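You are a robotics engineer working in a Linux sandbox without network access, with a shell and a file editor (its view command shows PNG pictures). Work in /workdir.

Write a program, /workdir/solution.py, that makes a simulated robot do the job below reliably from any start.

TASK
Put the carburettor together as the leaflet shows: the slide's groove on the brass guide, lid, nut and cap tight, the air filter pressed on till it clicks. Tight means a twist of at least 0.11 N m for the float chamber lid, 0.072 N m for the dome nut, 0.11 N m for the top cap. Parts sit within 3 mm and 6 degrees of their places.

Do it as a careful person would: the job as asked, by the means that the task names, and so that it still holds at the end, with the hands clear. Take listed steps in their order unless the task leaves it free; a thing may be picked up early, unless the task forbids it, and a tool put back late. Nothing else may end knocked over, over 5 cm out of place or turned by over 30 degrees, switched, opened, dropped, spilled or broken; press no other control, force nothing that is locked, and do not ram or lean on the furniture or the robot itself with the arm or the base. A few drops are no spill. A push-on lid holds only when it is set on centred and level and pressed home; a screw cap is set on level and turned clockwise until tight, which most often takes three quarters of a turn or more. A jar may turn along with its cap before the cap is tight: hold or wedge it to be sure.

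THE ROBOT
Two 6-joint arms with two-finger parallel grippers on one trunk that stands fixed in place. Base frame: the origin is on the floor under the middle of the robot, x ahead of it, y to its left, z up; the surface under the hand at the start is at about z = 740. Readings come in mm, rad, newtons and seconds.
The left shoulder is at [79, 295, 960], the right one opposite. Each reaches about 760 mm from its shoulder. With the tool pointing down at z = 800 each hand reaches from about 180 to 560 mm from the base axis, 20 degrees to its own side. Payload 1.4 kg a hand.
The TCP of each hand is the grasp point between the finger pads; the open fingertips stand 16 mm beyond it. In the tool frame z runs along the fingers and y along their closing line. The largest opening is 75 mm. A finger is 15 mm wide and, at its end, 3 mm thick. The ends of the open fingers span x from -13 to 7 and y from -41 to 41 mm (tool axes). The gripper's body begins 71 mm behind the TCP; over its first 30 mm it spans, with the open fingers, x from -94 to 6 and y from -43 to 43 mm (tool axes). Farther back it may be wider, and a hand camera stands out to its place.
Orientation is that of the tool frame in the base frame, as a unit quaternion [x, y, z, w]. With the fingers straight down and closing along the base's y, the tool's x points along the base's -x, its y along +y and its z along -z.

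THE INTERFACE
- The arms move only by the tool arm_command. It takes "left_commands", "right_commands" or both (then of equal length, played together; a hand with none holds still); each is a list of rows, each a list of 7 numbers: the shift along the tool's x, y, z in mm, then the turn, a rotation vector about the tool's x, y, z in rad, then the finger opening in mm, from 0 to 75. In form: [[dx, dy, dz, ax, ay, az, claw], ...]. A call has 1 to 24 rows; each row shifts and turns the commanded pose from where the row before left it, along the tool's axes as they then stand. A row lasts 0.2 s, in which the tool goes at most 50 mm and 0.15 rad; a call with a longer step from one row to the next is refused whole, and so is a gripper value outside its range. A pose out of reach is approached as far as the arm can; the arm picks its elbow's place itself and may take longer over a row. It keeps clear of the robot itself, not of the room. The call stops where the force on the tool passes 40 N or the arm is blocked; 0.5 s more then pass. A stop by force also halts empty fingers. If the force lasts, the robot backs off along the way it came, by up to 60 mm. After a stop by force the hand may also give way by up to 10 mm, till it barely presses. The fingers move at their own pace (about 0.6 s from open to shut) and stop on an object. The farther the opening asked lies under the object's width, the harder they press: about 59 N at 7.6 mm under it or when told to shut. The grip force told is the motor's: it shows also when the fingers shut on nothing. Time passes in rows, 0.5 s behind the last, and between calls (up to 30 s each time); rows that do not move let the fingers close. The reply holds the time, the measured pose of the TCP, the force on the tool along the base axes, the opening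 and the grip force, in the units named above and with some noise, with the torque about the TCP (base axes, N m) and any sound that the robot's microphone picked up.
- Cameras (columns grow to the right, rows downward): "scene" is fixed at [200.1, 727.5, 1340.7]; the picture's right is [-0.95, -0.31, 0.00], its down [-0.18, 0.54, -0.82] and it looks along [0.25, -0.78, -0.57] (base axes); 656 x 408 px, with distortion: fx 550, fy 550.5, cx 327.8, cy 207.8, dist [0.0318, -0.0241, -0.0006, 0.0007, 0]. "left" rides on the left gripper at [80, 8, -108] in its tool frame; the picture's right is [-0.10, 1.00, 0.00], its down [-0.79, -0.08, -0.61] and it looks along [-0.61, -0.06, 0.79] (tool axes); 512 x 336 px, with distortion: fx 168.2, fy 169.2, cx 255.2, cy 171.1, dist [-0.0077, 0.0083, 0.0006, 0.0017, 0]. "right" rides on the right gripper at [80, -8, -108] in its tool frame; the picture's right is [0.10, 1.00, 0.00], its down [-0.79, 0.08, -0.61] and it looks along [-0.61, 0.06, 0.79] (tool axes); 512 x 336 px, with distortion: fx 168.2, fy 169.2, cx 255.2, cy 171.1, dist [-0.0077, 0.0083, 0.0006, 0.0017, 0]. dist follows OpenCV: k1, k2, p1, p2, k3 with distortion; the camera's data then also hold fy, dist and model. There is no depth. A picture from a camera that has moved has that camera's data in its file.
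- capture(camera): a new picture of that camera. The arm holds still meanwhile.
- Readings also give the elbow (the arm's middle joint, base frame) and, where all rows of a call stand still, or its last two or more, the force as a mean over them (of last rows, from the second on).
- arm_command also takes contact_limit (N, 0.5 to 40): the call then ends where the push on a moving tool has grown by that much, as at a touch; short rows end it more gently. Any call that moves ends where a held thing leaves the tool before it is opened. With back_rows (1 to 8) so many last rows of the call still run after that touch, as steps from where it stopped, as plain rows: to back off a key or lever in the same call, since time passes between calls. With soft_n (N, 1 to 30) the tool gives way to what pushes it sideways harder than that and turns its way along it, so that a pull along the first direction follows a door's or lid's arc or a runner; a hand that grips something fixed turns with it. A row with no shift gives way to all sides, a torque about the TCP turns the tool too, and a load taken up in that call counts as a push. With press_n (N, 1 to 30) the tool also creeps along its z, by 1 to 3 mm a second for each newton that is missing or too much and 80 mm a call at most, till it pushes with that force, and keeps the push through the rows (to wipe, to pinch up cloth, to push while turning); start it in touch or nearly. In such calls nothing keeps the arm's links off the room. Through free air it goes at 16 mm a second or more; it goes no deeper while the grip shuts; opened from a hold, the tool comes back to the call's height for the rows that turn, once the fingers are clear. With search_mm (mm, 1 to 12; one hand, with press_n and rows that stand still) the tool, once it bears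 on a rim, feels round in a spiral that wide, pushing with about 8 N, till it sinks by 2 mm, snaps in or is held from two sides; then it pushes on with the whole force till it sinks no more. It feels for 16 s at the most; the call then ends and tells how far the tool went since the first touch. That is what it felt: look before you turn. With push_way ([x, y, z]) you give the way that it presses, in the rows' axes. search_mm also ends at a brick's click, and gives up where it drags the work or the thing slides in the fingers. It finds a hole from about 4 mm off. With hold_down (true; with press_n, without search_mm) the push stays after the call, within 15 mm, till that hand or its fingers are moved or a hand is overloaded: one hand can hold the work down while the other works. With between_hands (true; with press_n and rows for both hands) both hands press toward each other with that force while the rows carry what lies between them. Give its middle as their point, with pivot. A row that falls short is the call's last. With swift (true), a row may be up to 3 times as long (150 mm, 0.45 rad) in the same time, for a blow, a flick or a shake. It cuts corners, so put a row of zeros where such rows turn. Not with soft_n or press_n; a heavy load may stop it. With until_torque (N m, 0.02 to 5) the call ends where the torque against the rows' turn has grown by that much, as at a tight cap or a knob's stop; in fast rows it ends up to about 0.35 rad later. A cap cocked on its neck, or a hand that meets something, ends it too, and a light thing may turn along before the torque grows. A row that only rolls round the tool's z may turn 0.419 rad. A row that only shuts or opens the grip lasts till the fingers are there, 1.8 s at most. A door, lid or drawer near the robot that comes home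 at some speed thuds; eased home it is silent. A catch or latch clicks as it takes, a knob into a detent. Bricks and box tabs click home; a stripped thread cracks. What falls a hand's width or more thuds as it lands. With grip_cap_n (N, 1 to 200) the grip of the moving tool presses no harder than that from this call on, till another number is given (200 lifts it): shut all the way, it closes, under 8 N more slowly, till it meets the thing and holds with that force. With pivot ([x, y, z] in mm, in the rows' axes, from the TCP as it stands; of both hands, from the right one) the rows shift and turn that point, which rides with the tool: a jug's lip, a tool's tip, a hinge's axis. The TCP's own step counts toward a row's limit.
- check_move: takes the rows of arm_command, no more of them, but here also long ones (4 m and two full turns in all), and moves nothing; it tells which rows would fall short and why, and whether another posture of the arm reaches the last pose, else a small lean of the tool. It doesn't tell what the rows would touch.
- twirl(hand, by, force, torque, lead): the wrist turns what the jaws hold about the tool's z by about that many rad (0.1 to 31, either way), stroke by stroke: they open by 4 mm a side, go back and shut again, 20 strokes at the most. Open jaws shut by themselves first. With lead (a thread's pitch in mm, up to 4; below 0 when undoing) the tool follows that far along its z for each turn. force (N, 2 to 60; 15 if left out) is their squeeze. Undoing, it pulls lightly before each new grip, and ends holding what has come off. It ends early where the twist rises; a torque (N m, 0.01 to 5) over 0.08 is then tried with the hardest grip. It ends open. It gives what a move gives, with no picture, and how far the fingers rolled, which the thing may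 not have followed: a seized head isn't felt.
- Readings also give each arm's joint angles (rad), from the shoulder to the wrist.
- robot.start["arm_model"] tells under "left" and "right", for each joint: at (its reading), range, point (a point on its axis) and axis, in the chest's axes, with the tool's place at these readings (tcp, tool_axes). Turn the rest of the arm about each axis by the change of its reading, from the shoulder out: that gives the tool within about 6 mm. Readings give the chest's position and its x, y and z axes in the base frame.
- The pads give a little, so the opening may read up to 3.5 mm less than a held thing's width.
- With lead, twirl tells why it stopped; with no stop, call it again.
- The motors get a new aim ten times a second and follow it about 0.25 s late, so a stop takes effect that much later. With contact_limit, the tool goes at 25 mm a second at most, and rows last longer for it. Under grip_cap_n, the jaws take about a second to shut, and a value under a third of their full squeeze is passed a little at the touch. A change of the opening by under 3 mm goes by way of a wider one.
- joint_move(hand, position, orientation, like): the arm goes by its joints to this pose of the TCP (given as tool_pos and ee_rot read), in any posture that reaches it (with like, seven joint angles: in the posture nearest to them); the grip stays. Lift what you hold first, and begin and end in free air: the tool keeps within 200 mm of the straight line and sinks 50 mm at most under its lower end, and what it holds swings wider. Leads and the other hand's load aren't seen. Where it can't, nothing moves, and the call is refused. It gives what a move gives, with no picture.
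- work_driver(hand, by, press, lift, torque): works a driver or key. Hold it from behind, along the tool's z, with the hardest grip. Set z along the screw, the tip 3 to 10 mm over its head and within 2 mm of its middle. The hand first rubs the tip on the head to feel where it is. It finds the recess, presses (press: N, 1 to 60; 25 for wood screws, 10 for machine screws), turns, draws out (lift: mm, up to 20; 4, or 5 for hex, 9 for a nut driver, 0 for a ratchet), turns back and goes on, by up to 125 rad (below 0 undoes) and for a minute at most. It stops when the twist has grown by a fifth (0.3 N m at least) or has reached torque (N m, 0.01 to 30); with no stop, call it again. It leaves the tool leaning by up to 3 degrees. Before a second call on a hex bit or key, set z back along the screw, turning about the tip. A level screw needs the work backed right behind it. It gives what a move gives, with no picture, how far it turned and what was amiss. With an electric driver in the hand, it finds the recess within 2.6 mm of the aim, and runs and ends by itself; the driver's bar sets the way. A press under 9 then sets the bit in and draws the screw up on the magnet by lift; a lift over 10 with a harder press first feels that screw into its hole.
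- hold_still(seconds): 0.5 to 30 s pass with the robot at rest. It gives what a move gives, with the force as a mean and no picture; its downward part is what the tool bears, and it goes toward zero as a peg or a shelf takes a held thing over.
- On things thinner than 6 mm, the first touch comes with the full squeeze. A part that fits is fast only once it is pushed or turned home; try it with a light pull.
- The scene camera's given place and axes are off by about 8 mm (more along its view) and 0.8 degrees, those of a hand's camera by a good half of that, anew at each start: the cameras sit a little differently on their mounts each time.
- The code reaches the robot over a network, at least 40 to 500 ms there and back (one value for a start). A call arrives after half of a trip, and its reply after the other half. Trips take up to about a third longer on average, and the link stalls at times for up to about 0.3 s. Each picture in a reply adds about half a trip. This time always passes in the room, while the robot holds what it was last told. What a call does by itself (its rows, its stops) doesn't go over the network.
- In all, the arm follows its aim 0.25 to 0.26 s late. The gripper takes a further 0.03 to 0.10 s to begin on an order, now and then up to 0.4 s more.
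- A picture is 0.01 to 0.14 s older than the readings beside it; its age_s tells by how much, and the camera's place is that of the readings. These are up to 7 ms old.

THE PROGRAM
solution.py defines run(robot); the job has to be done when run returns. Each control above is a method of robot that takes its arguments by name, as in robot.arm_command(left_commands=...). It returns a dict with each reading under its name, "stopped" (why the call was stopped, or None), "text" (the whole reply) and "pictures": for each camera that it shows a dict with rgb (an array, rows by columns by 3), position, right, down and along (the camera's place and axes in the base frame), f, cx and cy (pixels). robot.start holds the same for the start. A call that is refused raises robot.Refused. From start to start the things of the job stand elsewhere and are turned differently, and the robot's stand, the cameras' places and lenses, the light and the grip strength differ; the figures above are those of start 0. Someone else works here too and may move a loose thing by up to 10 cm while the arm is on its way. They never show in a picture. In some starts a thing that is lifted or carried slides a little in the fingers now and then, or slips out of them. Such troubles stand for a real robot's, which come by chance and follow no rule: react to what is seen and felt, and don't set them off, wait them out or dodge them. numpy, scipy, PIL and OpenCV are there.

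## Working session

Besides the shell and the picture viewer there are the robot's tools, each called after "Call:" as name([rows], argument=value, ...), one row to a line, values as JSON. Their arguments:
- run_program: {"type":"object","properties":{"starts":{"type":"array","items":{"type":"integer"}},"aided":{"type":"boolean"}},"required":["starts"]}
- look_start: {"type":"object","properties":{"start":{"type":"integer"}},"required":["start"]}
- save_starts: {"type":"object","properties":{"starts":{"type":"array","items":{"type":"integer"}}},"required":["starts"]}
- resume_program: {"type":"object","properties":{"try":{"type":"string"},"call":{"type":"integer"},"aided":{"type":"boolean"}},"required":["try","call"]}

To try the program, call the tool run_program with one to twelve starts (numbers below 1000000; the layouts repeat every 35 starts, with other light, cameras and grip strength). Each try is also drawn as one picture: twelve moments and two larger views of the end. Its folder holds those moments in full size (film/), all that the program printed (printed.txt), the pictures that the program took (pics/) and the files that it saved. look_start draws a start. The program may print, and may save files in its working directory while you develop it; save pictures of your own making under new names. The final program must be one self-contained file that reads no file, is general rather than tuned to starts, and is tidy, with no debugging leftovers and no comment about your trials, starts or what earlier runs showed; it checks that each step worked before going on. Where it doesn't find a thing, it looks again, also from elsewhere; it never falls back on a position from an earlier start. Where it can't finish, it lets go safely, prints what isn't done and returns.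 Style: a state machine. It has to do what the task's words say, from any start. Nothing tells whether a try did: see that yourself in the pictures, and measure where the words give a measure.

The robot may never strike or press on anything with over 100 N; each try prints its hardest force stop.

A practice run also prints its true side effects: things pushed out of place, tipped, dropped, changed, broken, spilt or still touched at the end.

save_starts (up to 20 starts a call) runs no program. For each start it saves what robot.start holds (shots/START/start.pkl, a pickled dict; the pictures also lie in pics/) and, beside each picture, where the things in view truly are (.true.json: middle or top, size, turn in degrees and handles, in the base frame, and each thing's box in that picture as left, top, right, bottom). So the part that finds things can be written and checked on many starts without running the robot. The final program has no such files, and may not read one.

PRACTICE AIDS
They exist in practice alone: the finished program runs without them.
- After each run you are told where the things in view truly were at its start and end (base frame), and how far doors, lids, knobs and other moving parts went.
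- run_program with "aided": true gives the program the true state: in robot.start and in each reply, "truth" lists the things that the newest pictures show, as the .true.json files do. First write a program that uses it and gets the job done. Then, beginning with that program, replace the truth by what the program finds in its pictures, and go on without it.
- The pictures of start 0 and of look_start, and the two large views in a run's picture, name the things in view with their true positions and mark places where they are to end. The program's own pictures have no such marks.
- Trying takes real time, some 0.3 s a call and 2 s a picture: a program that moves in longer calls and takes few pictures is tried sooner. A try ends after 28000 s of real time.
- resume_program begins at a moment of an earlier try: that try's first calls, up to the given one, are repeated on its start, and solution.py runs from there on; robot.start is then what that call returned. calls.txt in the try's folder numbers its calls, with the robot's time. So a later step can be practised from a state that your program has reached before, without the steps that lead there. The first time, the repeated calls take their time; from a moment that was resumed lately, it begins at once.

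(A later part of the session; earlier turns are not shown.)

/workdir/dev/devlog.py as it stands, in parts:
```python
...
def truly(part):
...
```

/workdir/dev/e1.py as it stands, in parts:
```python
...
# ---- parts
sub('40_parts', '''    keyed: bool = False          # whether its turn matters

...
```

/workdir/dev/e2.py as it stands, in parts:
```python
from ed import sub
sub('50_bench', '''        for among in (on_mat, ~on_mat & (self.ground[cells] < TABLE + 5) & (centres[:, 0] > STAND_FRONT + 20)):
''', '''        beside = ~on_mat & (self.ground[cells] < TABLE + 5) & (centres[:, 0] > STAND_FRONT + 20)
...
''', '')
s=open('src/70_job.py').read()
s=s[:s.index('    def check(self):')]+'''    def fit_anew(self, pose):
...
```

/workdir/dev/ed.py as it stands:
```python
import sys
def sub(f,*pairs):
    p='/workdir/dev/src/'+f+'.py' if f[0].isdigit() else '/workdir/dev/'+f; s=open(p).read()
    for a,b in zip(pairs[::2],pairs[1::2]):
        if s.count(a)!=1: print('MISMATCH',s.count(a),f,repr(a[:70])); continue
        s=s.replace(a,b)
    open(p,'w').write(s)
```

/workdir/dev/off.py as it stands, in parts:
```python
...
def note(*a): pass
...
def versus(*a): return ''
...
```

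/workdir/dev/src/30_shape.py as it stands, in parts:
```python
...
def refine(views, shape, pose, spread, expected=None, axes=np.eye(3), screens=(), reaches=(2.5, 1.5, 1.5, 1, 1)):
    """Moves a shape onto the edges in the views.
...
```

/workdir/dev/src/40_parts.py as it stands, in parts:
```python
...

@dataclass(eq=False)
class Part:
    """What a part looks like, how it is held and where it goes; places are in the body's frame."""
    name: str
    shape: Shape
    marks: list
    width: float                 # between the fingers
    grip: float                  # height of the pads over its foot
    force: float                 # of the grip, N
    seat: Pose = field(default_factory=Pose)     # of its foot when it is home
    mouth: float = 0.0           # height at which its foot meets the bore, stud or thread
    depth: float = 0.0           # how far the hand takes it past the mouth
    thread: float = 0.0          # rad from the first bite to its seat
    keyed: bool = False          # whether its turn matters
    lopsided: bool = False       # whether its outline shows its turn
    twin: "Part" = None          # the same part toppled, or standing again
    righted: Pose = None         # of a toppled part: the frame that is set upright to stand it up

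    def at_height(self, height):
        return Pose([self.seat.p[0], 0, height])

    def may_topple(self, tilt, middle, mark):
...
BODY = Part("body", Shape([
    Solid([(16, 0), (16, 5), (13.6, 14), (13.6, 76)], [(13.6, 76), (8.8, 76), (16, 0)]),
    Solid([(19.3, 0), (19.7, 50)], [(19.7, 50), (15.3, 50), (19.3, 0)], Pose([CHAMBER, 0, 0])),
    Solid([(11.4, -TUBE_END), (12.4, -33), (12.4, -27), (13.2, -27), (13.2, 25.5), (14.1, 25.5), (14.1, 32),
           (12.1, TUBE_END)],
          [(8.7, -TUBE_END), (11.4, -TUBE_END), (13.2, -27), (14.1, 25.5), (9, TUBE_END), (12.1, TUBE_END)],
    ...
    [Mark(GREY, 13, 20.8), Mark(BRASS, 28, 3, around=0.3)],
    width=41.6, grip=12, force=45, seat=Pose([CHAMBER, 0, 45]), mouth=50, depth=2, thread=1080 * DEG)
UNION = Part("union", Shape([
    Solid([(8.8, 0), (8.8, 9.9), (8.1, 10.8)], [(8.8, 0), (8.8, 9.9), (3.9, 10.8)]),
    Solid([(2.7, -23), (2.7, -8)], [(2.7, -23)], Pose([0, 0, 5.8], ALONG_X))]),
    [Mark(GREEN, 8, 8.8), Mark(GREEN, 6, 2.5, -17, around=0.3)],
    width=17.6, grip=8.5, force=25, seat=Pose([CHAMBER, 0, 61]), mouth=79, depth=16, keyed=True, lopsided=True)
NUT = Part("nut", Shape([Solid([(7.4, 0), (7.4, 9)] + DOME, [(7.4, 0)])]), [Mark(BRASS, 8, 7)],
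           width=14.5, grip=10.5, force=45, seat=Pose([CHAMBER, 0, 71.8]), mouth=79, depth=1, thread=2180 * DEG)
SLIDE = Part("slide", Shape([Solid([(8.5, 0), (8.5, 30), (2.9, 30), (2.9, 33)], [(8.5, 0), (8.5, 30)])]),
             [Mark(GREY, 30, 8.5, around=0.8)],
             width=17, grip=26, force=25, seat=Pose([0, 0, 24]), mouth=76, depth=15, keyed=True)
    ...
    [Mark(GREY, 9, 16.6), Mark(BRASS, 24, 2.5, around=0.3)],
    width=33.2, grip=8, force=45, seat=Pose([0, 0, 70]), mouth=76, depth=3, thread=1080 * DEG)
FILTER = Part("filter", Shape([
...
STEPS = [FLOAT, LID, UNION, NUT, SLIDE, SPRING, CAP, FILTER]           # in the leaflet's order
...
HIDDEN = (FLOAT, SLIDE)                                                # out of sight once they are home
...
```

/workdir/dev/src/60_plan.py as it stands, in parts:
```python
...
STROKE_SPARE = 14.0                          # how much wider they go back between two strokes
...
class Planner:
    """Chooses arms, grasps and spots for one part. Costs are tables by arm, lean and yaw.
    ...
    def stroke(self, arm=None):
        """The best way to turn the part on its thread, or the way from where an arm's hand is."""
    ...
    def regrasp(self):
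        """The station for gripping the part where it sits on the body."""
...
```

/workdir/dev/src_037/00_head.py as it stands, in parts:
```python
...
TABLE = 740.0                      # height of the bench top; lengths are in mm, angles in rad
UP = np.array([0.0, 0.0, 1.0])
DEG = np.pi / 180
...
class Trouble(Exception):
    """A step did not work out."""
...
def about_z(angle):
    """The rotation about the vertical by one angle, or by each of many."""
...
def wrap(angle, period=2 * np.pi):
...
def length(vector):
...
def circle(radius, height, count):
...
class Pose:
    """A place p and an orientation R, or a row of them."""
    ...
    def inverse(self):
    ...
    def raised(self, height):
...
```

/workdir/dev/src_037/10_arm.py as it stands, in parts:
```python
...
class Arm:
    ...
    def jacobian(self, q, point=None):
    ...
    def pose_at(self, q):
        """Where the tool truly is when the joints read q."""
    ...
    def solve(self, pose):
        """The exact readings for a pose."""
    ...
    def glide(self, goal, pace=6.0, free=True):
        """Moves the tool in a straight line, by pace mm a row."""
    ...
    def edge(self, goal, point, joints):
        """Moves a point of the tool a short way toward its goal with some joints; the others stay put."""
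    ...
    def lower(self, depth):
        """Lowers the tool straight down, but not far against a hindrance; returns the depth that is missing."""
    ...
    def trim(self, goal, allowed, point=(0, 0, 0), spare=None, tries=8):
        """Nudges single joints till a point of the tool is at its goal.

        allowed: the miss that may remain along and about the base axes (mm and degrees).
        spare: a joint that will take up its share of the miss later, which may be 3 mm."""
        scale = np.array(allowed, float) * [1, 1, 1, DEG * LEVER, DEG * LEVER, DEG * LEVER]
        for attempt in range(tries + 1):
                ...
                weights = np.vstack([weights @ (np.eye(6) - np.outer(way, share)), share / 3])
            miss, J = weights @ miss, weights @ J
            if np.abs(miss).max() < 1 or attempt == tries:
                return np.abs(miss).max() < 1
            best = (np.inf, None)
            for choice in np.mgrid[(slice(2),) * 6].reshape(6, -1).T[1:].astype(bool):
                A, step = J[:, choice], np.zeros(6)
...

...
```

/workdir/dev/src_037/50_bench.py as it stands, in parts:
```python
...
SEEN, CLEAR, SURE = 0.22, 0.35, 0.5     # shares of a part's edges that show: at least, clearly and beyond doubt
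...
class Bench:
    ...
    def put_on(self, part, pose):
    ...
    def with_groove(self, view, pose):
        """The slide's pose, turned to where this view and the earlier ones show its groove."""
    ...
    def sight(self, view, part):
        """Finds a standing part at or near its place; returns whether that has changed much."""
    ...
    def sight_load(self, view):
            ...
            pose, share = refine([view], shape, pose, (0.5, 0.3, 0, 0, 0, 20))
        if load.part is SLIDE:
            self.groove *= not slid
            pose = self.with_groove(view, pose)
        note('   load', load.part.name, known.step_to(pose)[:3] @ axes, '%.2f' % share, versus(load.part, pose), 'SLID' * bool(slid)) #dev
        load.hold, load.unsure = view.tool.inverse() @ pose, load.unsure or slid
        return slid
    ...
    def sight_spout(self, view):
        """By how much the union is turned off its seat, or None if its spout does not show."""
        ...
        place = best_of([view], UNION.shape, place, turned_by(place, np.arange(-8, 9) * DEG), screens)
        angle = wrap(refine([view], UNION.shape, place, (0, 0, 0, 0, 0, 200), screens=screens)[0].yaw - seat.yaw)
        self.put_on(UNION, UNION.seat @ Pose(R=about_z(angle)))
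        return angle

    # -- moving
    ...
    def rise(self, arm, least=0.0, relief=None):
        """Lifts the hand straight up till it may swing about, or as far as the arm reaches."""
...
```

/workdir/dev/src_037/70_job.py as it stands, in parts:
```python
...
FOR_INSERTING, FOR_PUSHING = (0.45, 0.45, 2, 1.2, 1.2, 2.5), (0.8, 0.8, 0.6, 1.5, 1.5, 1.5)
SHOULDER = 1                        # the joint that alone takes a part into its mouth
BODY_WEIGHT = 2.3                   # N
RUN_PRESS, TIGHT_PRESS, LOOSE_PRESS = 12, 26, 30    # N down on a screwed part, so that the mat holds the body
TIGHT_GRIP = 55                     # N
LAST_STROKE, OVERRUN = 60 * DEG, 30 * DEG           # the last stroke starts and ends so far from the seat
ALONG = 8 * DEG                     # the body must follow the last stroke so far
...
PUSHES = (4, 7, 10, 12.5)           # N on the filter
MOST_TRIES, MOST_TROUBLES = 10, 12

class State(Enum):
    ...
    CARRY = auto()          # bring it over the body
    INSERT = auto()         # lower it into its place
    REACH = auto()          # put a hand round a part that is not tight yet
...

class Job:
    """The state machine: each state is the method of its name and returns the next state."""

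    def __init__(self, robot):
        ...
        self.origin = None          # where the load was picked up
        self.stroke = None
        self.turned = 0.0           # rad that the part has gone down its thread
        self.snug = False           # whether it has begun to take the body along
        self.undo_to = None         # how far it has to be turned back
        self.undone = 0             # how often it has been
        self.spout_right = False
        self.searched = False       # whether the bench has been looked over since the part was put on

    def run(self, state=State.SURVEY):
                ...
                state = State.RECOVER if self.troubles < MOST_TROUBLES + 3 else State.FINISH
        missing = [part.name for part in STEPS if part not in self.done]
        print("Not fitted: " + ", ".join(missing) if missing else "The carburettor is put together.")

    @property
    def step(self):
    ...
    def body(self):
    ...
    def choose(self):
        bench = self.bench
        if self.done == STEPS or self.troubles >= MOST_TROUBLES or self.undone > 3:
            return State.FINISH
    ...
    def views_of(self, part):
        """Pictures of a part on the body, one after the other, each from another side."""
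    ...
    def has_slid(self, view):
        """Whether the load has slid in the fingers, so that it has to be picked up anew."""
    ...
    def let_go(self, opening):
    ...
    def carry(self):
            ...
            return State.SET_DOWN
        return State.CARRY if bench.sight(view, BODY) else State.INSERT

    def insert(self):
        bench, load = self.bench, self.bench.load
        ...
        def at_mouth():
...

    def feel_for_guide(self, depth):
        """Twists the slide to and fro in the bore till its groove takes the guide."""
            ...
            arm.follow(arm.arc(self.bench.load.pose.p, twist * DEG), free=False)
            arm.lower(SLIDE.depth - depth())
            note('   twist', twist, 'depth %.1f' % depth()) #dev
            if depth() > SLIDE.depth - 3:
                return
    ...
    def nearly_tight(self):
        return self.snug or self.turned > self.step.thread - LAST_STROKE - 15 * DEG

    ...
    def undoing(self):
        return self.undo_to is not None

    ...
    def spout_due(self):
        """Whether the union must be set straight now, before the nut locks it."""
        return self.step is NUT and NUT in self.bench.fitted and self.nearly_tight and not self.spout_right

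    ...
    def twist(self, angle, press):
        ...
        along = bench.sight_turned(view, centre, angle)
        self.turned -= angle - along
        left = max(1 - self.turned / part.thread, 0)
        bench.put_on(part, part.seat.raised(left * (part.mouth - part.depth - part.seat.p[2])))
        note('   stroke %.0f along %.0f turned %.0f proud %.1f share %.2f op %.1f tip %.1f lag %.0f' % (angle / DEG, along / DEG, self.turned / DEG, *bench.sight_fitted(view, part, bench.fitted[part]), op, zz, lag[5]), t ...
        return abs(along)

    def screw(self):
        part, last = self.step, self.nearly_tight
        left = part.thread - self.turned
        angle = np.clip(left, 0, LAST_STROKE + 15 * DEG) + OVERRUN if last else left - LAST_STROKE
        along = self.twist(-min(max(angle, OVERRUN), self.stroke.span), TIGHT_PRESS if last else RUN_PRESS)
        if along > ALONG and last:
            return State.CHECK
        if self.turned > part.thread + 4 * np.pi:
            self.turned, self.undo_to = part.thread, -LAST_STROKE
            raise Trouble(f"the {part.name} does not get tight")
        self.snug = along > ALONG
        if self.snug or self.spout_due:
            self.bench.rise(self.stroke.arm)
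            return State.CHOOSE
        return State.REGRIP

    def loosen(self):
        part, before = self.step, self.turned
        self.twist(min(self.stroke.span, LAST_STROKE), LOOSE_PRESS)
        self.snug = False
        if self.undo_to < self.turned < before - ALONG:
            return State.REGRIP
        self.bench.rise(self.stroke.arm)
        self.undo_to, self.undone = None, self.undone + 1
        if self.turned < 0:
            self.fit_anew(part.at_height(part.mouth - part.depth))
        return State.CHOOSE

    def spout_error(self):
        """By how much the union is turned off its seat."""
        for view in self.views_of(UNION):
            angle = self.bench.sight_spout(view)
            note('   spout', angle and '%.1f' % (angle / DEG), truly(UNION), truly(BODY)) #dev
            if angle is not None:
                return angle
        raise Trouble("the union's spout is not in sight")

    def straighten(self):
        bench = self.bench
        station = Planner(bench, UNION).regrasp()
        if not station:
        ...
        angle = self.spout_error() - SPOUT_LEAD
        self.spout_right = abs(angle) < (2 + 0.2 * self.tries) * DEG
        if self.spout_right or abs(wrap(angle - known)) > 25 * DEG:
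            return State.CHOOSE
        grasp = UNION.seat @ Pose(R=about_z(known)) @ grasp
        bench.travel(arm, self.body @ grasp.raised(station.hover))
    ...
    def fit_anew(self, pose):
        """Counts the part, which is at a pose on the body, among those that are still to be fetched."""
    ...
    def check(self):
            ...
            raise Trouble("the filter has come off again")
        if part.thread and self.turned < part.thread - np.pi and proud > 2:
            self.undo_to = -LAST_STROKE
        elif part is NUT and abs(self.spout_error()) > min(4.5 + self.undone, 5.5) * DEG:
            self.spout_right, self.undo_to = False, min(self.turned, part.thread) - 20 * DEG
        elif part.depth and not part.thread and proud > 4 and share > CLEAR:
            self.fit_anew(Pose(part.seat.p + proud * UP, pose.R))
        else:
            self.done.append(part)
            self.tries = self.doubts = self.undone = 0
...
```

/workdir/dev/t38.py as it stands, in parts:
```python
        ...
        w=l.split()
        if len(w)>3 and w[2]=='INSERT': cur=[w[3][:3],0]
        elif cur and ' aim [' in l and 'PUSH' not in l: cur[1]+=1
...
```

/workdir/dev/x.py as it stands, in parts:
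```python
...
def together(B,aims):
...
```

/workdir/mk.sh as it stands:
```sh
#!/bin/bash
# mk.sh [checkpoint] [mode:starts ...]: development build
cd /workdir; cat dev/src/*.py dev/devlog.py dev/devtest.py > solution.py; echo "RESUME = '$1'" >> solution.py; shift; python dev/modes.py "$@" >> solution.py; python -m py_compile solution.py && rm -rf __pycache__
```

```bash
cd /workdir/dev; python - <<'E'
from ed import sub
s=open('src/70_job.py').read()
a=s.index('    def insert(self):'); b=s.index('    def feel_for_guide(')
s=s[:a]+'''    def at_mouth(self):
        """The pose of the tool that puts the load's foot into its mouth."""
        load = self.bench.load
        facing = np.eye(3) if load.part.keyed else about_z(load.pose.yaw - self.body.yaw)
        offset = MOUTH_OFFSETS[self.entries % len(MOUTH_OFFSETS)]
        return self.body @ Pose(load.part.at_height(load.part.mouth).p + offset, facing) @ load.hold.inverse()

    def over_mouth(self):
        """The pose from which the shoulder alone takes the load into its mouth."""
        q = self.arm.solve(self.at_mouth())
        q[SHOULDER] += 7 / self.arm.jacobian(q)[1][2, SHOULDER]
        return self.arm.pose_at(q)

    @property
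    def depth(self):
        """How far the load's foot is past its mouth."""
        return TABLE + self.bench.load.part.mouth - self.bench.load.pose.p[2]

    @property
    def aside(self):
        """How far the load's foot is off the axis of its seat."""
        return length((self.bench.load.pose.p - self.body(self.bench.load.part.seat.p))[:2])

    def aim(self):
        bench, arm, foot = self.bench, self.arm, self.bench.load.hold.p
        if self.entries == len(MOUTH_OFFSETS):
            raise Trouble(f"the {self.step.name} does not go in")
        self.entries += 1
        arm.glide(self.over_mouth().raised(1.5))
        for look in range(6):
            view = bench.look(arm)
            slid = look == 0 and self.has_slid(view)
            if bench.sight(view, BODY) or slid:
                bench.rise(arm)
                return State.SET_DOWN if slid else State.CARRY
            note('   aim', self.body.inverse()(bench.load.pose.p) - self.step.at_height(self.step.mouth).p) #dev
            if arm.trim(self.over_mouth(), np.multiply(FOR_INSERTING, 1 + 0.3 * look), foot, SHOULDER, tries=0):
                return State.INSERT
            arm.trim(self.over_mouth(), FOR_INSERTING, foot, SHOULDER, tries=5)
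        return State.AIM

    def insert(self):
        bench, arm, part, beyond = self.bench, self.arm, self.step, 1.0
        while self.depth < 0.3 and beyond < 10:
            arm.edge(self.at_mouth().raised(-beyond), bench.load.hold.p, [SHOULDER])
            note('   edged', beyond, self.body.inverse()(bench.load.pose.p) - part.at_height(part.mouth).p) #dev
            beyond += max(2, -self.depth)
        note('   entered', self.body.inverse()(bench.load.pose.p) - part.at_height(part.mouth).p) #dev
        if self.depth > -2 and self.aside < ASIDE:
            arm.lower(part.depth - self.depth + 2 * bool(part.thread))
            if part is SLIDE and 1.5 < self.depth < part.depth - 3:
                self.feel_for_guide()
            bench.look(arm)
        note('   inserted', self.body.inverse()(bench.load.pose.p) - part.at_height(part.mouth).p, versus(part, bench.load.pose)) #dev
        if self.depth < part.depth - 3 or part.thread and self.aside > ASIDE:
            arm.glide(arm.pose.raised(max(self.depth + 6, 3)), 3, free=False)
            return State.AIM
        self.searched = False
        if part.thread:
            self.stroke, self.thread = Planner(bench, part).stroke(arm), Thread()
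            bench.put_on(part, part.at_height(part.mouth - part.depth))
            bench.load = None
            return State.SCREW
        self.let_go(part.width + STROKE_SPARE)
        bench.put_on(part, part.seat)
        return State.CHECK

'''+s[b:]
open('src/70_job.py','w').write(s)
sub('70_job','''    def feel_for_guide(self, depth):''','''    def feel_for_guide(self):''',
'''            arm.lower(SLIDE.depth - depth())
            note('   twist', twist, 'depth %.1f' % depth()) #dev
            if depth() > SLIDE.depth - 3:''','''            arm.lower(SLIDE.depth - self.depth)
            note('   twist', twist, 'depth %.1f' % self.depth) #dev
            if self.depth > SLIDE.depth - 3:''',
'''        return State.CARRY if bench.sight(view, BODY) else State.INSERT''','''        self.entries = 0
        return State.CARRY if bench.sight(view, BODY) else State.AIM''',
'''    INSERT = auto() ''','''    AIM = auto()            # line it up with its mouth
    INSERT = auto() ''',
'''BODY_WEIGHT = 2.3 ''','''MOUTH_OFFSETS = np.vstack([np.zeros((3, 3)), circle(1, 0, 3), np.zeros((1, 3))])    # the aim at each entry
ASIDE = 2.7                         # a part that is farther off its axis has missed its mouth
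BODY_WEIGHT = 2.3 ''',
'''RUN_PRESS, TIGHT_PRESS, LOOSE_PRESS = 12, 26, 30    # N down on a screwed part, so that the mat holds the body
''','''RUN_PRESS, LOOSE_PRESS = 12, 30     # N down on a screwed part, so that the mat holds the body
TIGHT_PRESS = 240                   # N for each N m: the mat then holds the body against more than that twist
''',
'''MOST_TRIES, MOST_TROUBLES = 10, 12''','''MOST_TRIES, MOST_TROUBLES = 16, 12''',
'''class Job:
''','''@dataclass
class Thread:
    """How far the screwing of one part has got."""
    turned: float = 0.0         # rad down its thread
    snug: bool = False          # whether it has begun to take the body along
    undo_to: float = None       # how far it has to be turned back
    nudges: int = 0             # how often the union under it has been turned
    spout_right: bool = False


class Job:
''',
'''        self.stroke = None
        self.turned = 0.0           # rad that the part has gone down its thread
        self.snug = False           # whether it has begun to take the body along
        self.undo_to = None         # how far it has to be turned back
        self.undone = 0             # how often it has been
        self.spout_right = False
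''','''        self.entries = 0            # how often it has been aimed at its mouth
        self.stroke = None
        self.thread = Thread()
        self.undone = 0             # how often the part has been turned back
        self.flaws = []             # what could not be set right
''',
'''        missing = [part.name for part in STEPS if part not in self.done]
        print("Not fitted: " + ", ".join(missing) if missing else "The carburettor is put together.")
''','''        left = self.flaws + [f"the {part.name} is not fitted" for part in STEPS if part not in self.done]
        print("Not done: " + "; ".join(left) if left else "The carburettor is put together.")
''',
'''        return self.snug or self.turned > self.step.thread''','''        return self.thread.snug or self.thread.turned > self.step.thread''',
'''        return self.undo_to is not None''','''        return self.thread.undo_to is not None''',
'''self.nearly_tight and not self.spout_right''','''self.nearly_tight and not self.thread.spout_right''',
'''        self.turned -= angle - along
        left = max(1 - self.turned / part.thread, 0)''','''        self.thread.turned -= angle - along
        left = max(1 - self.thread.turned / part.thread, 0)''',
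'''along / DEG, self.turned / DEG,''','''along / DEG, self.thread.turned / DEG,''')
s=open('src/70_job.py').read()
a=s.index('    def screw(self):'); b=s.index('    def straighten(')
s=s[:a]+'''    def screw(self):
        part, thread, last = self.step, self.thread, self.nearly_tight
        left = part.thread - thread.turned
        angle = np.clip(left, 0, LAST_STROKE + 15 * DEG) + OVERRUN if last else left - LAST_STROKE
        angle = min(max(angle, OVERRUN), self.stroke.span)
        thread.snug = self.twist(-angle, TIGHT_PRESS * part.twist if last else RUN_PRESS) > ALONG
        if thread.snug and last:
            return State.CHECK
        if thread.turned > part.thread + 4 * np.pi:
            thread.turned, thread.undo_to = part.thread, -LAST_STROKE
            raise Trouble(f"the {part.name} does not get tight")
        if thread.snug or self.spout_due or thread.turned < part.thread - left + angle / 2:
            self.bench.rise(self.stroke.arm)
            return State.CHOOSE
        return State.REGRIP

    def loosen(self):
        part, thread, before = self.step, self.thread, self.thread.turned
        self.twist(min(self.stroke.span, LAST_STROKE), LOOSE_PRESS)
        if thread.undo_to < thread.turned < before - ALONG:
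            return State.REGRIP
        self.bench.rise(self.stroke.arm)
        self.thread, self.undone = Thread(thread.turned), self.undone + 1
        if thread.turned < 0:
            self.fit_anew(part.at_height(part.mouth - part.depth))
        return State.CHOOSE

    def spout_error(self):
        """By how much the union is turned off its seat, as most of the views have it."""
        angles = []
        for view in self.views_of(UNION):
            angle = self.bench.sight_spout(view)
            note('   spout', angle and '%.1f' % (angle / DEG), truly(UNION), truly(BODY)) #dev
            angles += [] if angle is None else [angle]
            agreeing = max(([b for b in angles if abs(b - a) < 4 * DEG] for a in angles), key=len, default=[])
            if len(agreeing) == 3:
                break
        if not agreeing or 2 * len(agreeing) <= len(angles):
            raise Trouble("the union's spout is not clearly in sight")
        self.bench.put_on(UNION, UNION.seat @ Pose(R=about_z(np.mean(agreeing))))
        return np.mean(agreeing)

'''+s[b:]
open('src/70_job.py','w').write(s)
sub('70_job','''        bench = self.bench
        station = Planner(bench, UNION).regrasp()''','''        bench, thread = self.bench, self.thread
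        station = Planner(bench, UNION).regrasp()''',
'''        self.spout_right = abs(angle) < (2 + 0.2 * self.tries) * DEG
        if self.spout_right or abs(wrap(angle - known)) > 25 * DEG:
            return State.CHOOSE
''','''        thread.spout_right = abs(angle) < (3.5 if thread.snug else 1.6 + 0.4 * thread.nudges) * DEG or thread.nudges > 5
        if thread.spout_right or abs(wrap(angle - known)) > 25 * DEG:
            return State.CHOOSE
        thread.nudges += 1
        if thread.snug and thread.nudges > 1:
            self.thread = Thread(NUT.thread, undo_to=NUT.thread - 20 * DEG)
            return State.CHOOSE
''',
'''        if part.thread and self.turned < part.thread - np.pi and proud > 2:
            self.undo_to = -LAST_STROKE
        elif part is NUT and abs(self.spout_error()) > min(4.5 + self.undone, 5.5) * DEG:
            self.spout_right, self.undo_to = False, min(self.turned, part.thread) - 20 * DEG
        elif part.depth and not part.thread and proud > 4 and share > CLEAR:
            self.fit_anew(Pose(part.seat.p + proud * UP, pose.R))
        else:
''','''        askew = abs(self.spout_error()) if part is NUT else 0
        stuck = proud > max(4, pose.p[2] - part.seat.p[2] - 3) and share > CLEAR + 0.1 * (part in HIDDEN)
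        if part.thread and self.thread.turned < part.thread - np.pi and proud > 2:
            self.thread.undo_to = -LAST_STROKE
        elif askew > 4.5 * DEG and self.undone < 2:
            self.thread = Thread(NUT.thread, undo_to=NUT.thread - 20 * DEG)
        elif part.depth and not part.thread and stuck:
            self.fit_anew(Pose(part.seat.p + proud * UP, pose.R))
        else:
            self.flaws += [f"the union's spout is {askew / DEG:.0f} degrees off"] * int(askew > 6 * DEG)
''')
sub('50_bench','''        if load.part is SLIDE:
            self.groove *= not slid
            pose = self.with_groove(view, pose)
''','','''        angle = wrap(refine([view], UNION.shape, place, (0, 0, 0, 0, 0, 200), screens=screens)[0].yaw - seat.yaw)
        self.put_on(UNION, UNION.seat @ Pose(R=about_z(angle)))
        return angle
''','''        return wrap(refine([view], UNION.shape, place, (0, 0, 0, 0, 0, 200), screens=screens)[0].yaw - seat.yaw)
''')
sub('40_parts','''    keyed: bool = False ''','''    twist: float = 0.0           # N m at which it counts as tight
    keyed: bool = False ''','''mouth=50, depth=2, thread=1080 * DEG)''','''mouth=50, depth=2, thread=1080 * DEG, twist=0.11)''',
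'''mouth=79, depth=1, thread=2180 * DEG)''','''mouth=79, depth=1, thread=2180 * DEG,
           twist=0.072)''','''mouth=76, depth=3, thread=1080 * DEG)''','''mouth=76, depth=3, thread=1080 * DEG, twist=0.11)''')
sub('10_arm','''            miss, J = weights @ miss, weights @ J
            if np.abs(miss).max() < 1 or attempt == tries:
                return np.abs(miss).max() < 1
''','''            miss, J = weights @ miss, weights @ J
            there = np.abs(miss).max() < 1 + 0.1 * attempt
            if there or attempt == tries:
                return there
''')
E
grep -n "self\.turned\|self\.snug\|self\.undo_to\|self\.spout_right" src/*.py; sed -i "s/w\[2\]=='INSERT'/w[2] in('AIM',) or len(w)>3 and w[2]=='INSERT' and not cur/" t38.py; cat modes.py
```

```text
import pickle,sys
M={}
for a in sys.argv[1:]:
    m,ss=a.split(':')
    for s in ss.split(','):
        S=pickle.load(open('/workdir/shots/%s/start.pkl'%s,'rb')); M[tuple(S['left_tool_pos'])+tuple(S['right_tool_pos'])]=m
print('MODES =',M)
```

```bash
cd /workdir/dev; python - <<'E'
from ed import sub
sub('70_job','''            try:
                state = getattr(self, state.name.lower())()''','''            try:
                self.count(state)
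                state = getattr(self, state.name.lower())()''',
'''        self.tries += 1
        if self.tries > MOST_TRIES:
            self.tries = 0
            raise Trouble(f"the {self.step.name} makes no headway")
''','',
'''    @property
    def step(self):''','''    def count(self, state):
        """Keeps the machine from going round in circles."""
        self.tries += state in (State.CHOOSE, State.SET_DOWN, State.CARRY, State.BRACE)
        if self.tries > MOST_TRIES:
            self.tries = 0
            raise Trouble(f"the {self.step.name} makes no headway")

    @property
    def step(self):''','MOST_TRIES, MOST_TROUBLES = 16, 12','MOST_TRIES, MOST_TROUBLES = 24, 12',
'''MOUTH_OFFSETS[self.entries % len(MOUTH_OFFSETS)]''','''MOUTH_OFFSETS[self.entries - 1]''',
'''np.vstack([np.zeros((3, 3)), circle(1, 0, 3), np.zeros((1, 3))]) ''','''np.vstack([np.zeros((2, 3)), circle(1, 0, 3), np.zeros((2, 3))]) ''')
E
cd ..; ./mk.sh '' loosen:22,24
```

```text
(no output)
```

Call:
run_program(starts=[10,18,22,24,25,26,28,29,30,32,34,8], aided=true)

```text
start 10: the program ran to its end; ended at 2056 s after 864 calls; force stops 0; side effects: none; picture: runs/038_start10/film.png
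truly, at the start (base frame, mm): carburettor body middle [589.0, 14.0, 778.0], turned 1.0 degrees; brass float middle [467.0, 206.0, 758.0], turned -18.0 degrees; fuel union middle [469.0, 148.0, 745.0], turned 111.0 degrees; throttle slide middle [486.0, 54.0, 757.0], turned 146.0 degrees; slide spring middle [342.0, -24.0, 755.0], turned -77.0 degrees; float chamber lid middle [565.0, 265.0, 757.0], turned -71.0 degrees; dome nut middle [362.0, 55.0, 748.0], turned 34.0 degrees; top cap middle [416.0, -75.0, 754.0], turned 110.0 degrees; air filter middle [533.0, 133.0, 754.0], turned 163.0 degrees; sprocket middle [575.0, 390.0, 761.0], turned -70.0 degrees
truly, at the end (base frame, mm): carburettor body middle [358.0, 132.0, 778.0], turned 25.0 degrees; fuel union middle [329.0, 115.0, 807.0], turned 26.0 degrees; float chamber lid middle [336.0, 118.0, 802.0], turned 56.0 degrees; dome nut middle [336.0, 118.0, 820.0], turned -4.0 degrees; top cap middle [378.0, 137.0, 825.0], turned -134.0 degrees; air filter middle [394.0, 100.0, 774.0], turned 25.0 degrees; sprocket middle [575.0, 390.0, 761.0], turned -70.0 degrees
FETCH: the nut is not where it was
FETCH: the nut is not where it was
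FETCH: the nut is not where it was
The carburettor is put together.
flo@35 lid@94 uni@240 nut@271 sli@641 spr@672 cap@707 fil@807 @859 calls 864 pics 196 real 2558 s cpu 144

start 18: the program ran to its end; ended at 1894 s after 943 calls; force stops 0; side effects: none; picture: runs/038_start18/film.png
truly, at the start (base frame, mm): carburettor body middle [485.0, 0.0, 778.0], turned -96.0 degrees; brass float middle [291.0, -17.0, 758.0], turned 129.0 degrees; fuel union middle [229.0, -76.0, 745.0], turned 158.0 degrees; throttle slide middle [422.0, -195.0, 757.0], turned -20.0 degrees; slide spring middle [387.0, -185.0, 755.0], turned 39.0 degrees; float chamber lid middle [266.0, -178.0, 757.0], turned -61.0 degrees; dome nut middle [325.0, -257.0, 748.0], turned 12.0 degrees; top cap middle [402.0, -108.0, 754.0], turned -81.0 degrees; air filter middle [518.0, -192.0, 754.0], turned 23.0 degrees; sprocket middle [475.0, 240.0, 761.0], turned -70.0 degrees
truly, at the end (base frame, mm): carburettor body middle [363.0, -36.0, 778.0], turned 31.0 degrees; fuel union middle [337.0, -56.0, 807.0], turned 31.0 degrees; float chamber lid middle [343.0, -53.0, 802.0], turned -79.0 degrees; dome nut middle [343.0, -53.0, 820.0], turned -66.0 degrees; top cap middle [383.0, -29.0, 825.0], turned -112.0 degrees; air filter middle [403.0, -64.0, 774.0], turned 31.0 degrees; sprocket middle [475.0, 240.0, 761.0], turned -70.0 degrees; wheel hub middle [475.0, 405.0, 768.0], turned -90.0 degrees
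PUSH_ON: the arm stopped: stopped in row 5 (left hand): the arm was blocked; the commanded pose is now the measured one
The carburettor is put together.
flo@34 lid@62 uni@321 nut@375 sli@607 spr@639 cap@676 fil@797 @939 calls 943 pics 195 real 2663 s cpu 111

start 22: the program ran to its end; ended at 2759 s after 1429 calls; force stops 0; side effects: none; picture: runs/038_start22/film.png
truly, at the start (base frame, mm): carburettor body middle [460.0, -66.0, 778.0], turned 98.0 degrees; brass float middle [529.0, 202.0, 758.0], turned 10.0 degrees; fuel union middle [422.0, 50.0, 745.0], turned 176.0 degrees; throttle slide middle [410.0, 136.0, 757.0], turned 11.0 degrees; slide spring middle [381.0, -119.0, 755.0], turned -45.0 degrees; float chamber lid middle [361.0, 205.0, 757.0], turned 122.0 degrees; dome nut middle [623.0, 64.0, 748.0], turned 17.0 degrees; top cap middle [308.0, 82.0, 754.0], turned -114.0 degrees; air filter middle [604.0, -40.0, 754.0], turned -144.0 degrees; sprocket middle [575.0, 390.0, 761.0], turned -70.0 degrees
truly, at the end (base frame, mm): carburettor body middle [383.0, -11.0, 778.0], turned 0.0 degrees; fuel union middle [350.0, -15.0, 807.0], turned -2.0 degrees; float chamber lid middle [357.0, -16.0, 802.0], turned -82.0 degrees; dome nut middle [357.0, -16.0, 820.0], turned 0.0 degrees; top cap middle [403.0, -15.0, 825.0], turned 40.0 degrees; air filter middle [403.0, -56.0, 774.0], turned -179.0 degrees; sprocket middle [575.0, 390.0, 761.0], turned -70.0 degrees
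mode loosen
CHOOSE: the nut makes no headway
the slide has slid in the fingers
INSERT: the slide's groove does not take the guide
The carburettor is put together.
flo@34 lid@94 uni@332 nut@399 nut@880 sli@975 spr@1190 cap@1224 fil@1323 @1424 calls 1429 pics 320 real 3470 s cpu 153

start 24: the program ran to its end; ended at 3047 s after 1261 calls; force stops 0; side effects: none; picture: runs/038_start24/film.png
truly, at the start (base frame, mm): carburettor body middle [284.0, -118.0, 778.0], turned -53.0 degrees; brass float middle [540.0, -159.0, 758.0], turned 13.0 degrees; fuel union middle [351.0, 100.0, 745.0], turned -173.0 degrees; throttle slide middle [497.0, -113.0, 757.0], turned -17.0 degrees; slide spring middle [357.0, -262.0, 755.0], turned -121.0 degrees; float chamber lid middle [297.0, 21.0, 757.0], turned 174.0 degrees; dome nut middle [242.0, -268.0, 748.0], turned -131.0 degrees; top cap middle [449.0, -68.0, 754.0], turned 97.0 degrees; air filter middle [414.0, -195.0, 754.0], turned -141.0 degrees; sprocket middle [475.0, 240.0, 761.0], turned -70.0 degrees; carburettor leaflet middle [693.0, -52.0, 873.0], turned -89.0 degrees
truly, at the end (base frame, mm): carburettor body middle [385.0, -6.0, 778.0], turned 150.0 degrees; fuel union middle [415.0, -19.0, 807.0], turned 148.0 degrees; float chamber lid middle [409.0, -16.0, 802.0], turned 100.0 degrees; dome nut middle [409.0, -16.0, 820.0], turned -177.0 degrees; top cap middle [370.0, 7.0, 825.0], turned 115.0 degrees; air filter middle [390.0, 42.0, 774.0], turned 155.0 degrees; sprocket middle [475.0, 240.0, 761.0], turned -70.0 degrees; wheel hub middle [475.0, 405.0, 768.0], turned -90.0 degrees
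mode loosen
SCREW: the arm stopped: row 3 (row 3: the arm would meet the robot's body; short by 4.0 mm and 0.017 rad)
FETCH: the arm stopped: stopped in row 6 (right hand): the held thing left the tool; the commanded pose is now the measured one
the slide has slipped out
CHOOSE: the body is not found
the slide has slid in the fingers
AIM: the slide does not go in
The carburettor is put together.
flo@34 lid@65 uni@276 nut@327 sli@595 spr@1001 cap@1050 fil@1149 @1256 calls 1261 pics 279 real 3662 s cpu 182

start 25: the program ran to its end; ended at 2110 s after 958 calls; force stops 0; side effects: none; picture: runs/038_start25/film.png
truly, at the start (base frame, mm): carburettor body middle [394.0, 23.0, 778.0], turned 80.0 degrees; brass float middle [506.0, 97.0, 758.0], turned -16.0 degrees; fuel union middle [603.0, 2.0, 745.0], turned 104.0 degrees; throttle slide middle [441.0, 210.0, 757.0], turned -139.0 degrees; slide spring middle [613.0, 58.0, 755.0], turned 83.0 degrees; float chamber lid middle [342.0, 118.0, 757.0], turned 98.0 degrees; dome nut middle [557.0, 33.0, 748.0], turned -121.0 degrees; top cap middle [567.0, -111.0, 754.0], turned 20.0 degrees; air filter middle [436.0, -102.0, 754.0], turned 18.0 degrees
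truly, at the end (base frame, mm): carburettor body middle [393.0, -22.0, 778.0], turned 32.0 degrees; fuel union middle [368.0, -43.0, 807.0], turned 32.0 degrees; float chamber lid middle [373.0, -39.0, 802.0], turned 156.0 degrees; dome nut middle [373.0, -39.0, 820.0], turned -164.0 degrees; top cap middle [412.0, -15.0, 825.0], turned 113.0 degrees; air filter middle [434.0, -49.0, 774.0], turned -148.0 degrees; sprocket middle [625.0, 390.0, 761.0], turned -70.0 degrees
CARRY: the body is not where it was
PUSH_ON: the arm stopped: stopped in row 5 (left hand): the arm was blocked; the commanded pose is now the measured one
The carburettor is put together.
flo@35 lid@66 uni@302 nut@358 sli@568 spr@602 cap@658 fil@808 @953 calls 958 pics 213 real 2873 s cpu 171

start 26: the program ran to its end; ended at 1697 s after 848 calls; force stops 0; side effects: none; picture: runs/038_start26/film.png
truly, at the start (base frame, mm): carburettor body middle [542.0, 62.0, 778.0], turned -133.0 degrees; brass float middle [334.0, 235.0, 758.0], turned 7.0 degrees; fuel union middle [359.0, 166.0, 745.0], turned -35.0 degrees; throttle slide middle [433.0, 9.0, 757.0], turned 57.0 degrees; slide spring middle [440.0, -119.0, 755.0], turned 73.0 degrees; float chamber lid middle [423.0, 211.0, 757.0], turned -124.0 degrees; dome nut middle [403.0, 128.0, 748.0], turned -4.0 degrees; top cap middle [536.0, 208.0, 754.0], turned -87.0 degrees; air filter middle [365.0, -88.0, 754.0], turned -72.0 degrees; sprocket middle [525.0, 390.0, 761.0], turned -70.0 degrees
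truly, at the end (base frame, mm): carburettor body middle [379.0, 37.0, 778.0], turned 149.0 degrees; fuel union middle [409.0, 24.0, 807.0], turned 149.0 degrees; float chamber lid middle [403.0, 27.0, 802.0], turned -108.0 degrees; dome nut middle [403.0, 27.0, 820.0], turned -18.0 degrees; top cap middle [364.0, 50.0, 825.0], turned -4.0 degrees; air filter middle [385.0, 85.0, 774.0], turned -31.0 degrees; sprocket middle [525.0, 390.0, 761.0], turned -70.0 degrees; wheel hub middle [525.0, 555.0, 768.0], turned -90.0 degrees
PUSH_ON: the arm stopped: stopped in row 5 (right hand): the arm was blocked; the commanded pose is now the measured one
The carburettor is put together.
flo@35 lid@97 uni@236 nut@273 sli@492 spr@544 cap@577 fil@697 @844 calls 848 pics 177 real 2373 s cpu 104

start 28: the program ran to its end; ended at 1776 s after 825 calls; force stops 0; side effects: none; picture: runs/038_start28/film.png
truly, at the start (base frame, mm): carburettor body middle [500.0, 40.0, 778.0], turned 153.0 degrees; brass float middle [375.0, -31.0, 758.0], turned -41.0 degrees; fuel union middle [280.0, 85.0, 745.0], turned 155.0 degrees; throttle slide middle [340.0, 60.0, 757.0], turned 115.0 degrees; slide spring middle [319.0, -72.0, 755.0], turned 94.0 degrees; float chamber lid middle [363.0, 131.0, 757.0], turned -32.0 degrees; dome nut middle [225.0, -34.0, 748.0], turned -172.0 degrees; top cap middle [522.0, -162.0, 754.0], turned -99.0 degrees; air filter middle [404.0, -139.0, 754.0], turned 56.0 degrees; sprocket middle [475.0, 290.0, 761.0], turned -70.0 degrees; carburettor leaflet middle [698.0, 1.0, 873.0], turned -97.0 degrees; wheel hub middle [475.0, 455.0, 768.0], turned -90.0 degrees
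truly, at the end (base frame, mm): carburettor body middle [380.0, -20.0, 778.0], turned 29.0 degrees; fuel union middle [353.0, -40.0, 807.0], turned 28.0 degrees; float chamber lid middle [359.0, -36.0, 802.0], turned 41.0 degrees; dome nut middle [359.0, -36.0, 820.0], turned -82.0 degrees; top cap middle [399.0, -14.0, 825.0], turned -13.0 degrees; air filter middle [419.0, -49.0, 774.0], turned 29.0 degrees; sprocket middle [475.0, 290.0, 761.0], turned -70.0 degrees; wheel hub middle [475.0, 455.0, 768.0], turned -90.0 degrees
SCREW: the arm stopped: row 3 (row 3: the arm would meet the robot's body; short by 5.0 mm and 0.017 rad)
The carburettor is put together.
flo@34 lid@99 uni@245 nut@308 sli@538 spr@569 cap@609 fil@735 @820 calls 825 pics 172 real 2411 s cpu 111

start 29: the program ran to its end; ended at 2092 s after 991 calls; force stops 0; side effects: none; picture: runs/038_start29/film.png
truly, at the start (base frame, mm): carburettor body middle [481.0, 56.0, 778.0], turned 77.0 degrees; brass float middle [502.0, 196.0, 758.0], turned 33.0 degrees; fuel union middle [388.0, 209.0, 745.0], turned -78.0 degrees; throttle slide middle [368.0, -52.0, 757.0], turned 6.0 degrees; slide spring middle [449.0, 137.0, 755.0], turned -118.0 degrees; float chamber lid middle [356.0, 16.0, 757.0], turned -76.0 degrees; dome nut middle [394.0, 69.0, 748.0], turned 171.0 degrees; top cap middle [562.0, -26.0, 754.0], turned 176.0 degrees; air filter middle [279.0, -20.0, 754.0], turned 93.0 degrees; sprocket middle [525.0, 390.0, 761.0], turned -70.0 degrees; carburettor leaflet middle [723.0, 77.0, 873.0], turned -89.0 degrees; wheel hub middle [525.0, 555.0, 768.0], turned -90.0 degrees
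truly, at the end (base frame, mm): carburettor body middle [396.0, 45.0, 778.0], turned 151.0 degrees; fuel union middle [426.0, 32.0, 807.0], turned 150.0 degrees; float chamber lid middle [420.0, 36.0, 802.0], turned -33.0 degrees; dome nut middle [420.0, 36.0, 820.0], turned 136.0 degrees; top cap middle [380.0, 58.0, 825.0], turned -125.0 degrees; air filter middle [399.0, 93.0, 774.0], turned 151.0 degrees; sprocket middle [525.0, 390.0, 761.0], turned -70.0 degrees; wheel hub middle [525.0, 555.0, 768.0], turned -90.0 degrees
PUSH_ON: the arm stopped: stopped in row 5 (right hand): the arm was blocked; the commanded pose is now the measured one
PUSH_ON: the arm stopped: stopped in row 5 (right hand): the arm was blocked; the commanded pose is now the measured one
The carburettor is put together.
flo@35 lid@62 uni@227 nut@260 sli@503 spr@535 cap@573 fil@713 @987 calls 991 pics 216 real 2874 s cpu 141

start 30: the program ran to its end; ended at 1898 s after 903 calls; force stops 0; side effects: none; picture: runs/038_start30/film.png
truly, at the start (base frame, mm): carburettor body middle [498.0, -68.0, 778.0], turned -165.0 degrees; brass float middle [279.0, 106.0, 758.0], turned -94.0 degrees; fuel union middle [471.0, 86.0, 745.0], turned 127.0 degrees; throttle slide middle [403.0, -83.0, 757.0], turned 6.0 degrees; slide spring middle [282.0, -190.0, 755.0], turned -63.0 degrees; float chamber lid middle [205.0, 164.0, 757.0], turned 45.0 degrees; dome nut middle [460.0, -190.0, 748.0], turned 159.0 degrees; top cap middle [372.0, -155.0, 754.0], turned -90.0 degrees; air filter middle [290.0, -66.0, 754.0], turned -1.0 degrees; sprocket middle [475.0, 290.0, 761.0], turned -70.0 degrees
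truly, at the end (base frame, mm): carburettor body middle [408.0, 21.0, 778.0], turned 150.0 degrees; fuel union middle [438.0, 7.0, 807.0], turned 150.0 degrees; float chamber lid middle [432.0, 11.0, 802.0], turned 75.0 degrees; dome nut middle [432.0, 11.0, 820.0], turned -146.0 degrees; top cap middle [392.0, 34.0, 825.0], turned 61.0 degrees; air filter middle [413.0, 69.0, 774.0], turned 150.0 degrees; sprocket middle [475.0, 290.0, 761.0], turned -70.0 degrees; wheel hub middle [475.0, 455.0, 768.0], turned -90.0 degrees
The carburettor is put together.
flo@35 lid@61 uni@246 nut@277 sli@652 spr@690 cap@724 fil@822 @899 calls 903 pics 203 real 2499 s cpu 121

start 32: the program ran to its end; ended at 1990 s after 981 calls; force stops 0; side effects: none; picture: runs/038_start32/film.png
truly, at the start (base frame, mm): carburettor body middle [437.0, 18.0, 778.0], turned 103.0 degrees; brass float middle [449.0, -95.0, 758.0], turned -86.0 degrees; fuel union middle [355.0, -12.0, 745.0], turned -158.0 degrees; throttle slide middle [348.0, -186.0, 757.0], turned 139.0 degrees; slide spring middle [425.0, 95.0, 755.0], turned 179.0 degrees; float chamber lid middle [517.0, 52.0, 757.0], turned -103.0 degrees; dome nut middle [360.0, -102.0, 748.0], turned -29.0 degrees; top cap middle [578.0, 181.0, 754.0], turned -2.0 degrees; air filter middle [542.0, -62.0, 754.0], turned 10.0 degrees; sprocket middle [525.0, 340.0, 761.0], turned -70.0 degrees
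truly, at the end (base frame, mm): carburettor body middle [352.0, -50.0, 778.0], turned 30.0 degrees; fuel union middle [326.0, -70.0, 807.0], turned 34.0 degrees; float chamber lid middle [331.0, -66.0, 802.0], turned -28.0 degrees; dome nut middle [331.0, -66.0, 820.0], turned 34.0 degrees; top cap middle [371.0, -44.0, 825.0], turned -88.0 degrees; air filter middle [391.0, -79.0, 774.0], turned -150.0 degrees; sprocket middle [525.0, 340.0, 761.0], turned -70.0 degrees; wheel hub middle [525.0, 505.0, 768.0], turned -90.0 degrees
The carburettor is put together.
flo@35 lid@68 uni@350 nut@390 sli@719 spr@750 cap@788 fil@900 @977 calls 981 pics 189 real 2649 s cpu 106

start 34: the program ran to its end; ended at 1901 s after 980 calls; force stops 0; side effects: none; picture: runs/038_start34/film.png
truly, at the start (base frame, mm): carburettor body middle [507.0, -125.0, 778.0], turned 90.0 degrees; brass float middle [437.0, -179.0, 758.0], turned -61.0 degrees; fuel union middle [319.0, -136.0, 745.0], turned 114.0 degrees; throttle slide middle [427.0, 68.0, 757.0], turned -9.0 degrees; slide spring middle [342.0, 55.0, 755.0], turned -133.0 degrees; float chamber lid middle [290.0, 70.0, 757.0], turned -162.0 degrees; dome nut middle [463.0, 10.0, 748.0], turned -98.0 degrees; top cap middle [313.0, -34.0, 754.0], turned -171.0 degrees; air filter middle [245.0, -89.0, 754.0], turned 155.0 degrees; sprocket middle [475.0, 290.0, 761.0], turned -70.0 degrees; carburettor leaflet middle [662.0, -17.0, 873.0], turned -93.0 degrees
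truly, at the end (base frame, mm): carburettor body middle [411.0, 41.0, 778.0], turned 166.0 degrees; fuel union middle [444.0, 36.0, 807.0], turned 166.0 degrees; float chamber lid middle [437.0, 38.0, 802.0], turned 94.0 degrees; dome nut middle [437.0, 38.0, 820.0], turned 166.0 degrees; top cap middle [392.0, 49.0, 825.0], turned 176.0 degrees; air filter middle [402.0, 89.0, 774.0], turned -14.0 degrees; sprocket middle [475.0, 290.0, 761.0], turned -70.0 degrees; wheel hub middle [475.0, 455.0, 768.0], turned -90.0 degrees
The carburettor is put together.
flo@34 lid@89 uni@267 nut@311 sli@521 spr@551 cap@595 fil@702 @976 calls 980 pics 213 real 2772 s cpu 152

start 8: the program ran to its end; ended at 1894 s after 917 calls; force stops 0; side effects: none; picture: runs/038_start8/film.png
truly, at the start (base frame, mm): carburettor body middle [430.0, 63.0, 778.0], turned 142.0 degrees; brass float middle [418.0, 146.0, 758.0], turned -5.0 degrees; fuel union middle [519.0, 186.0, 745.0], turned 25.0 degrees; throttle slide middle [468.0, 185.0, 757.0], turned -44.0 degrees; slide spring middle [288.0, 131.0, 755.0], turned -148.0 degrees; float chamber lid middle [532.0, -38.0, 757.0], turned -116.0 degrees; dome nut middle [574.0, 47.0, 748.0], turned 13.0 degrees; top cap middle [365.0, 153.0, 754.0], turned 76.0 degrees; air filter middle [296.0, -7.0, 754.0], turned 96.0 degrees; sprocket middle [525.0, 390.0, 761.0], turned -70.0 degrees; wheel hub middle [525.0, 555.0, 768.0], turned -90.0 degrees
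truly, at the end (base frame, mm): carburettor body middle [420.0, 17.0, 778.0], turned 151.0 degrees; fuel union middle [451.0, 5.0, 807.0], turned 152.0 degrees; float chamber lid middle [445.0, 8.0, 802.0], turned -25.0 degrees; dome nut middle [445.0, 8.0, 820.0], turned 139.0 degrees; top cap middle [405.0, 30.0, 825.0], turned 76.0 degrees; air filter middle [424.0, 65.0, 774.0], turned 150.0 degrees; sprocket middle [525.0, 390.0, 761.0], turned -70.0 degrees; wheel hub middle [525.0, 555.0, 768.0], turned -90.0 degrees
The carburettor is put together.
flo@35 lid@80 uni@288 nut@351 sli@646 spr@677 cap@711 fil@837 @913 calls 917 pics 191 real 2579 s cpu 107
```

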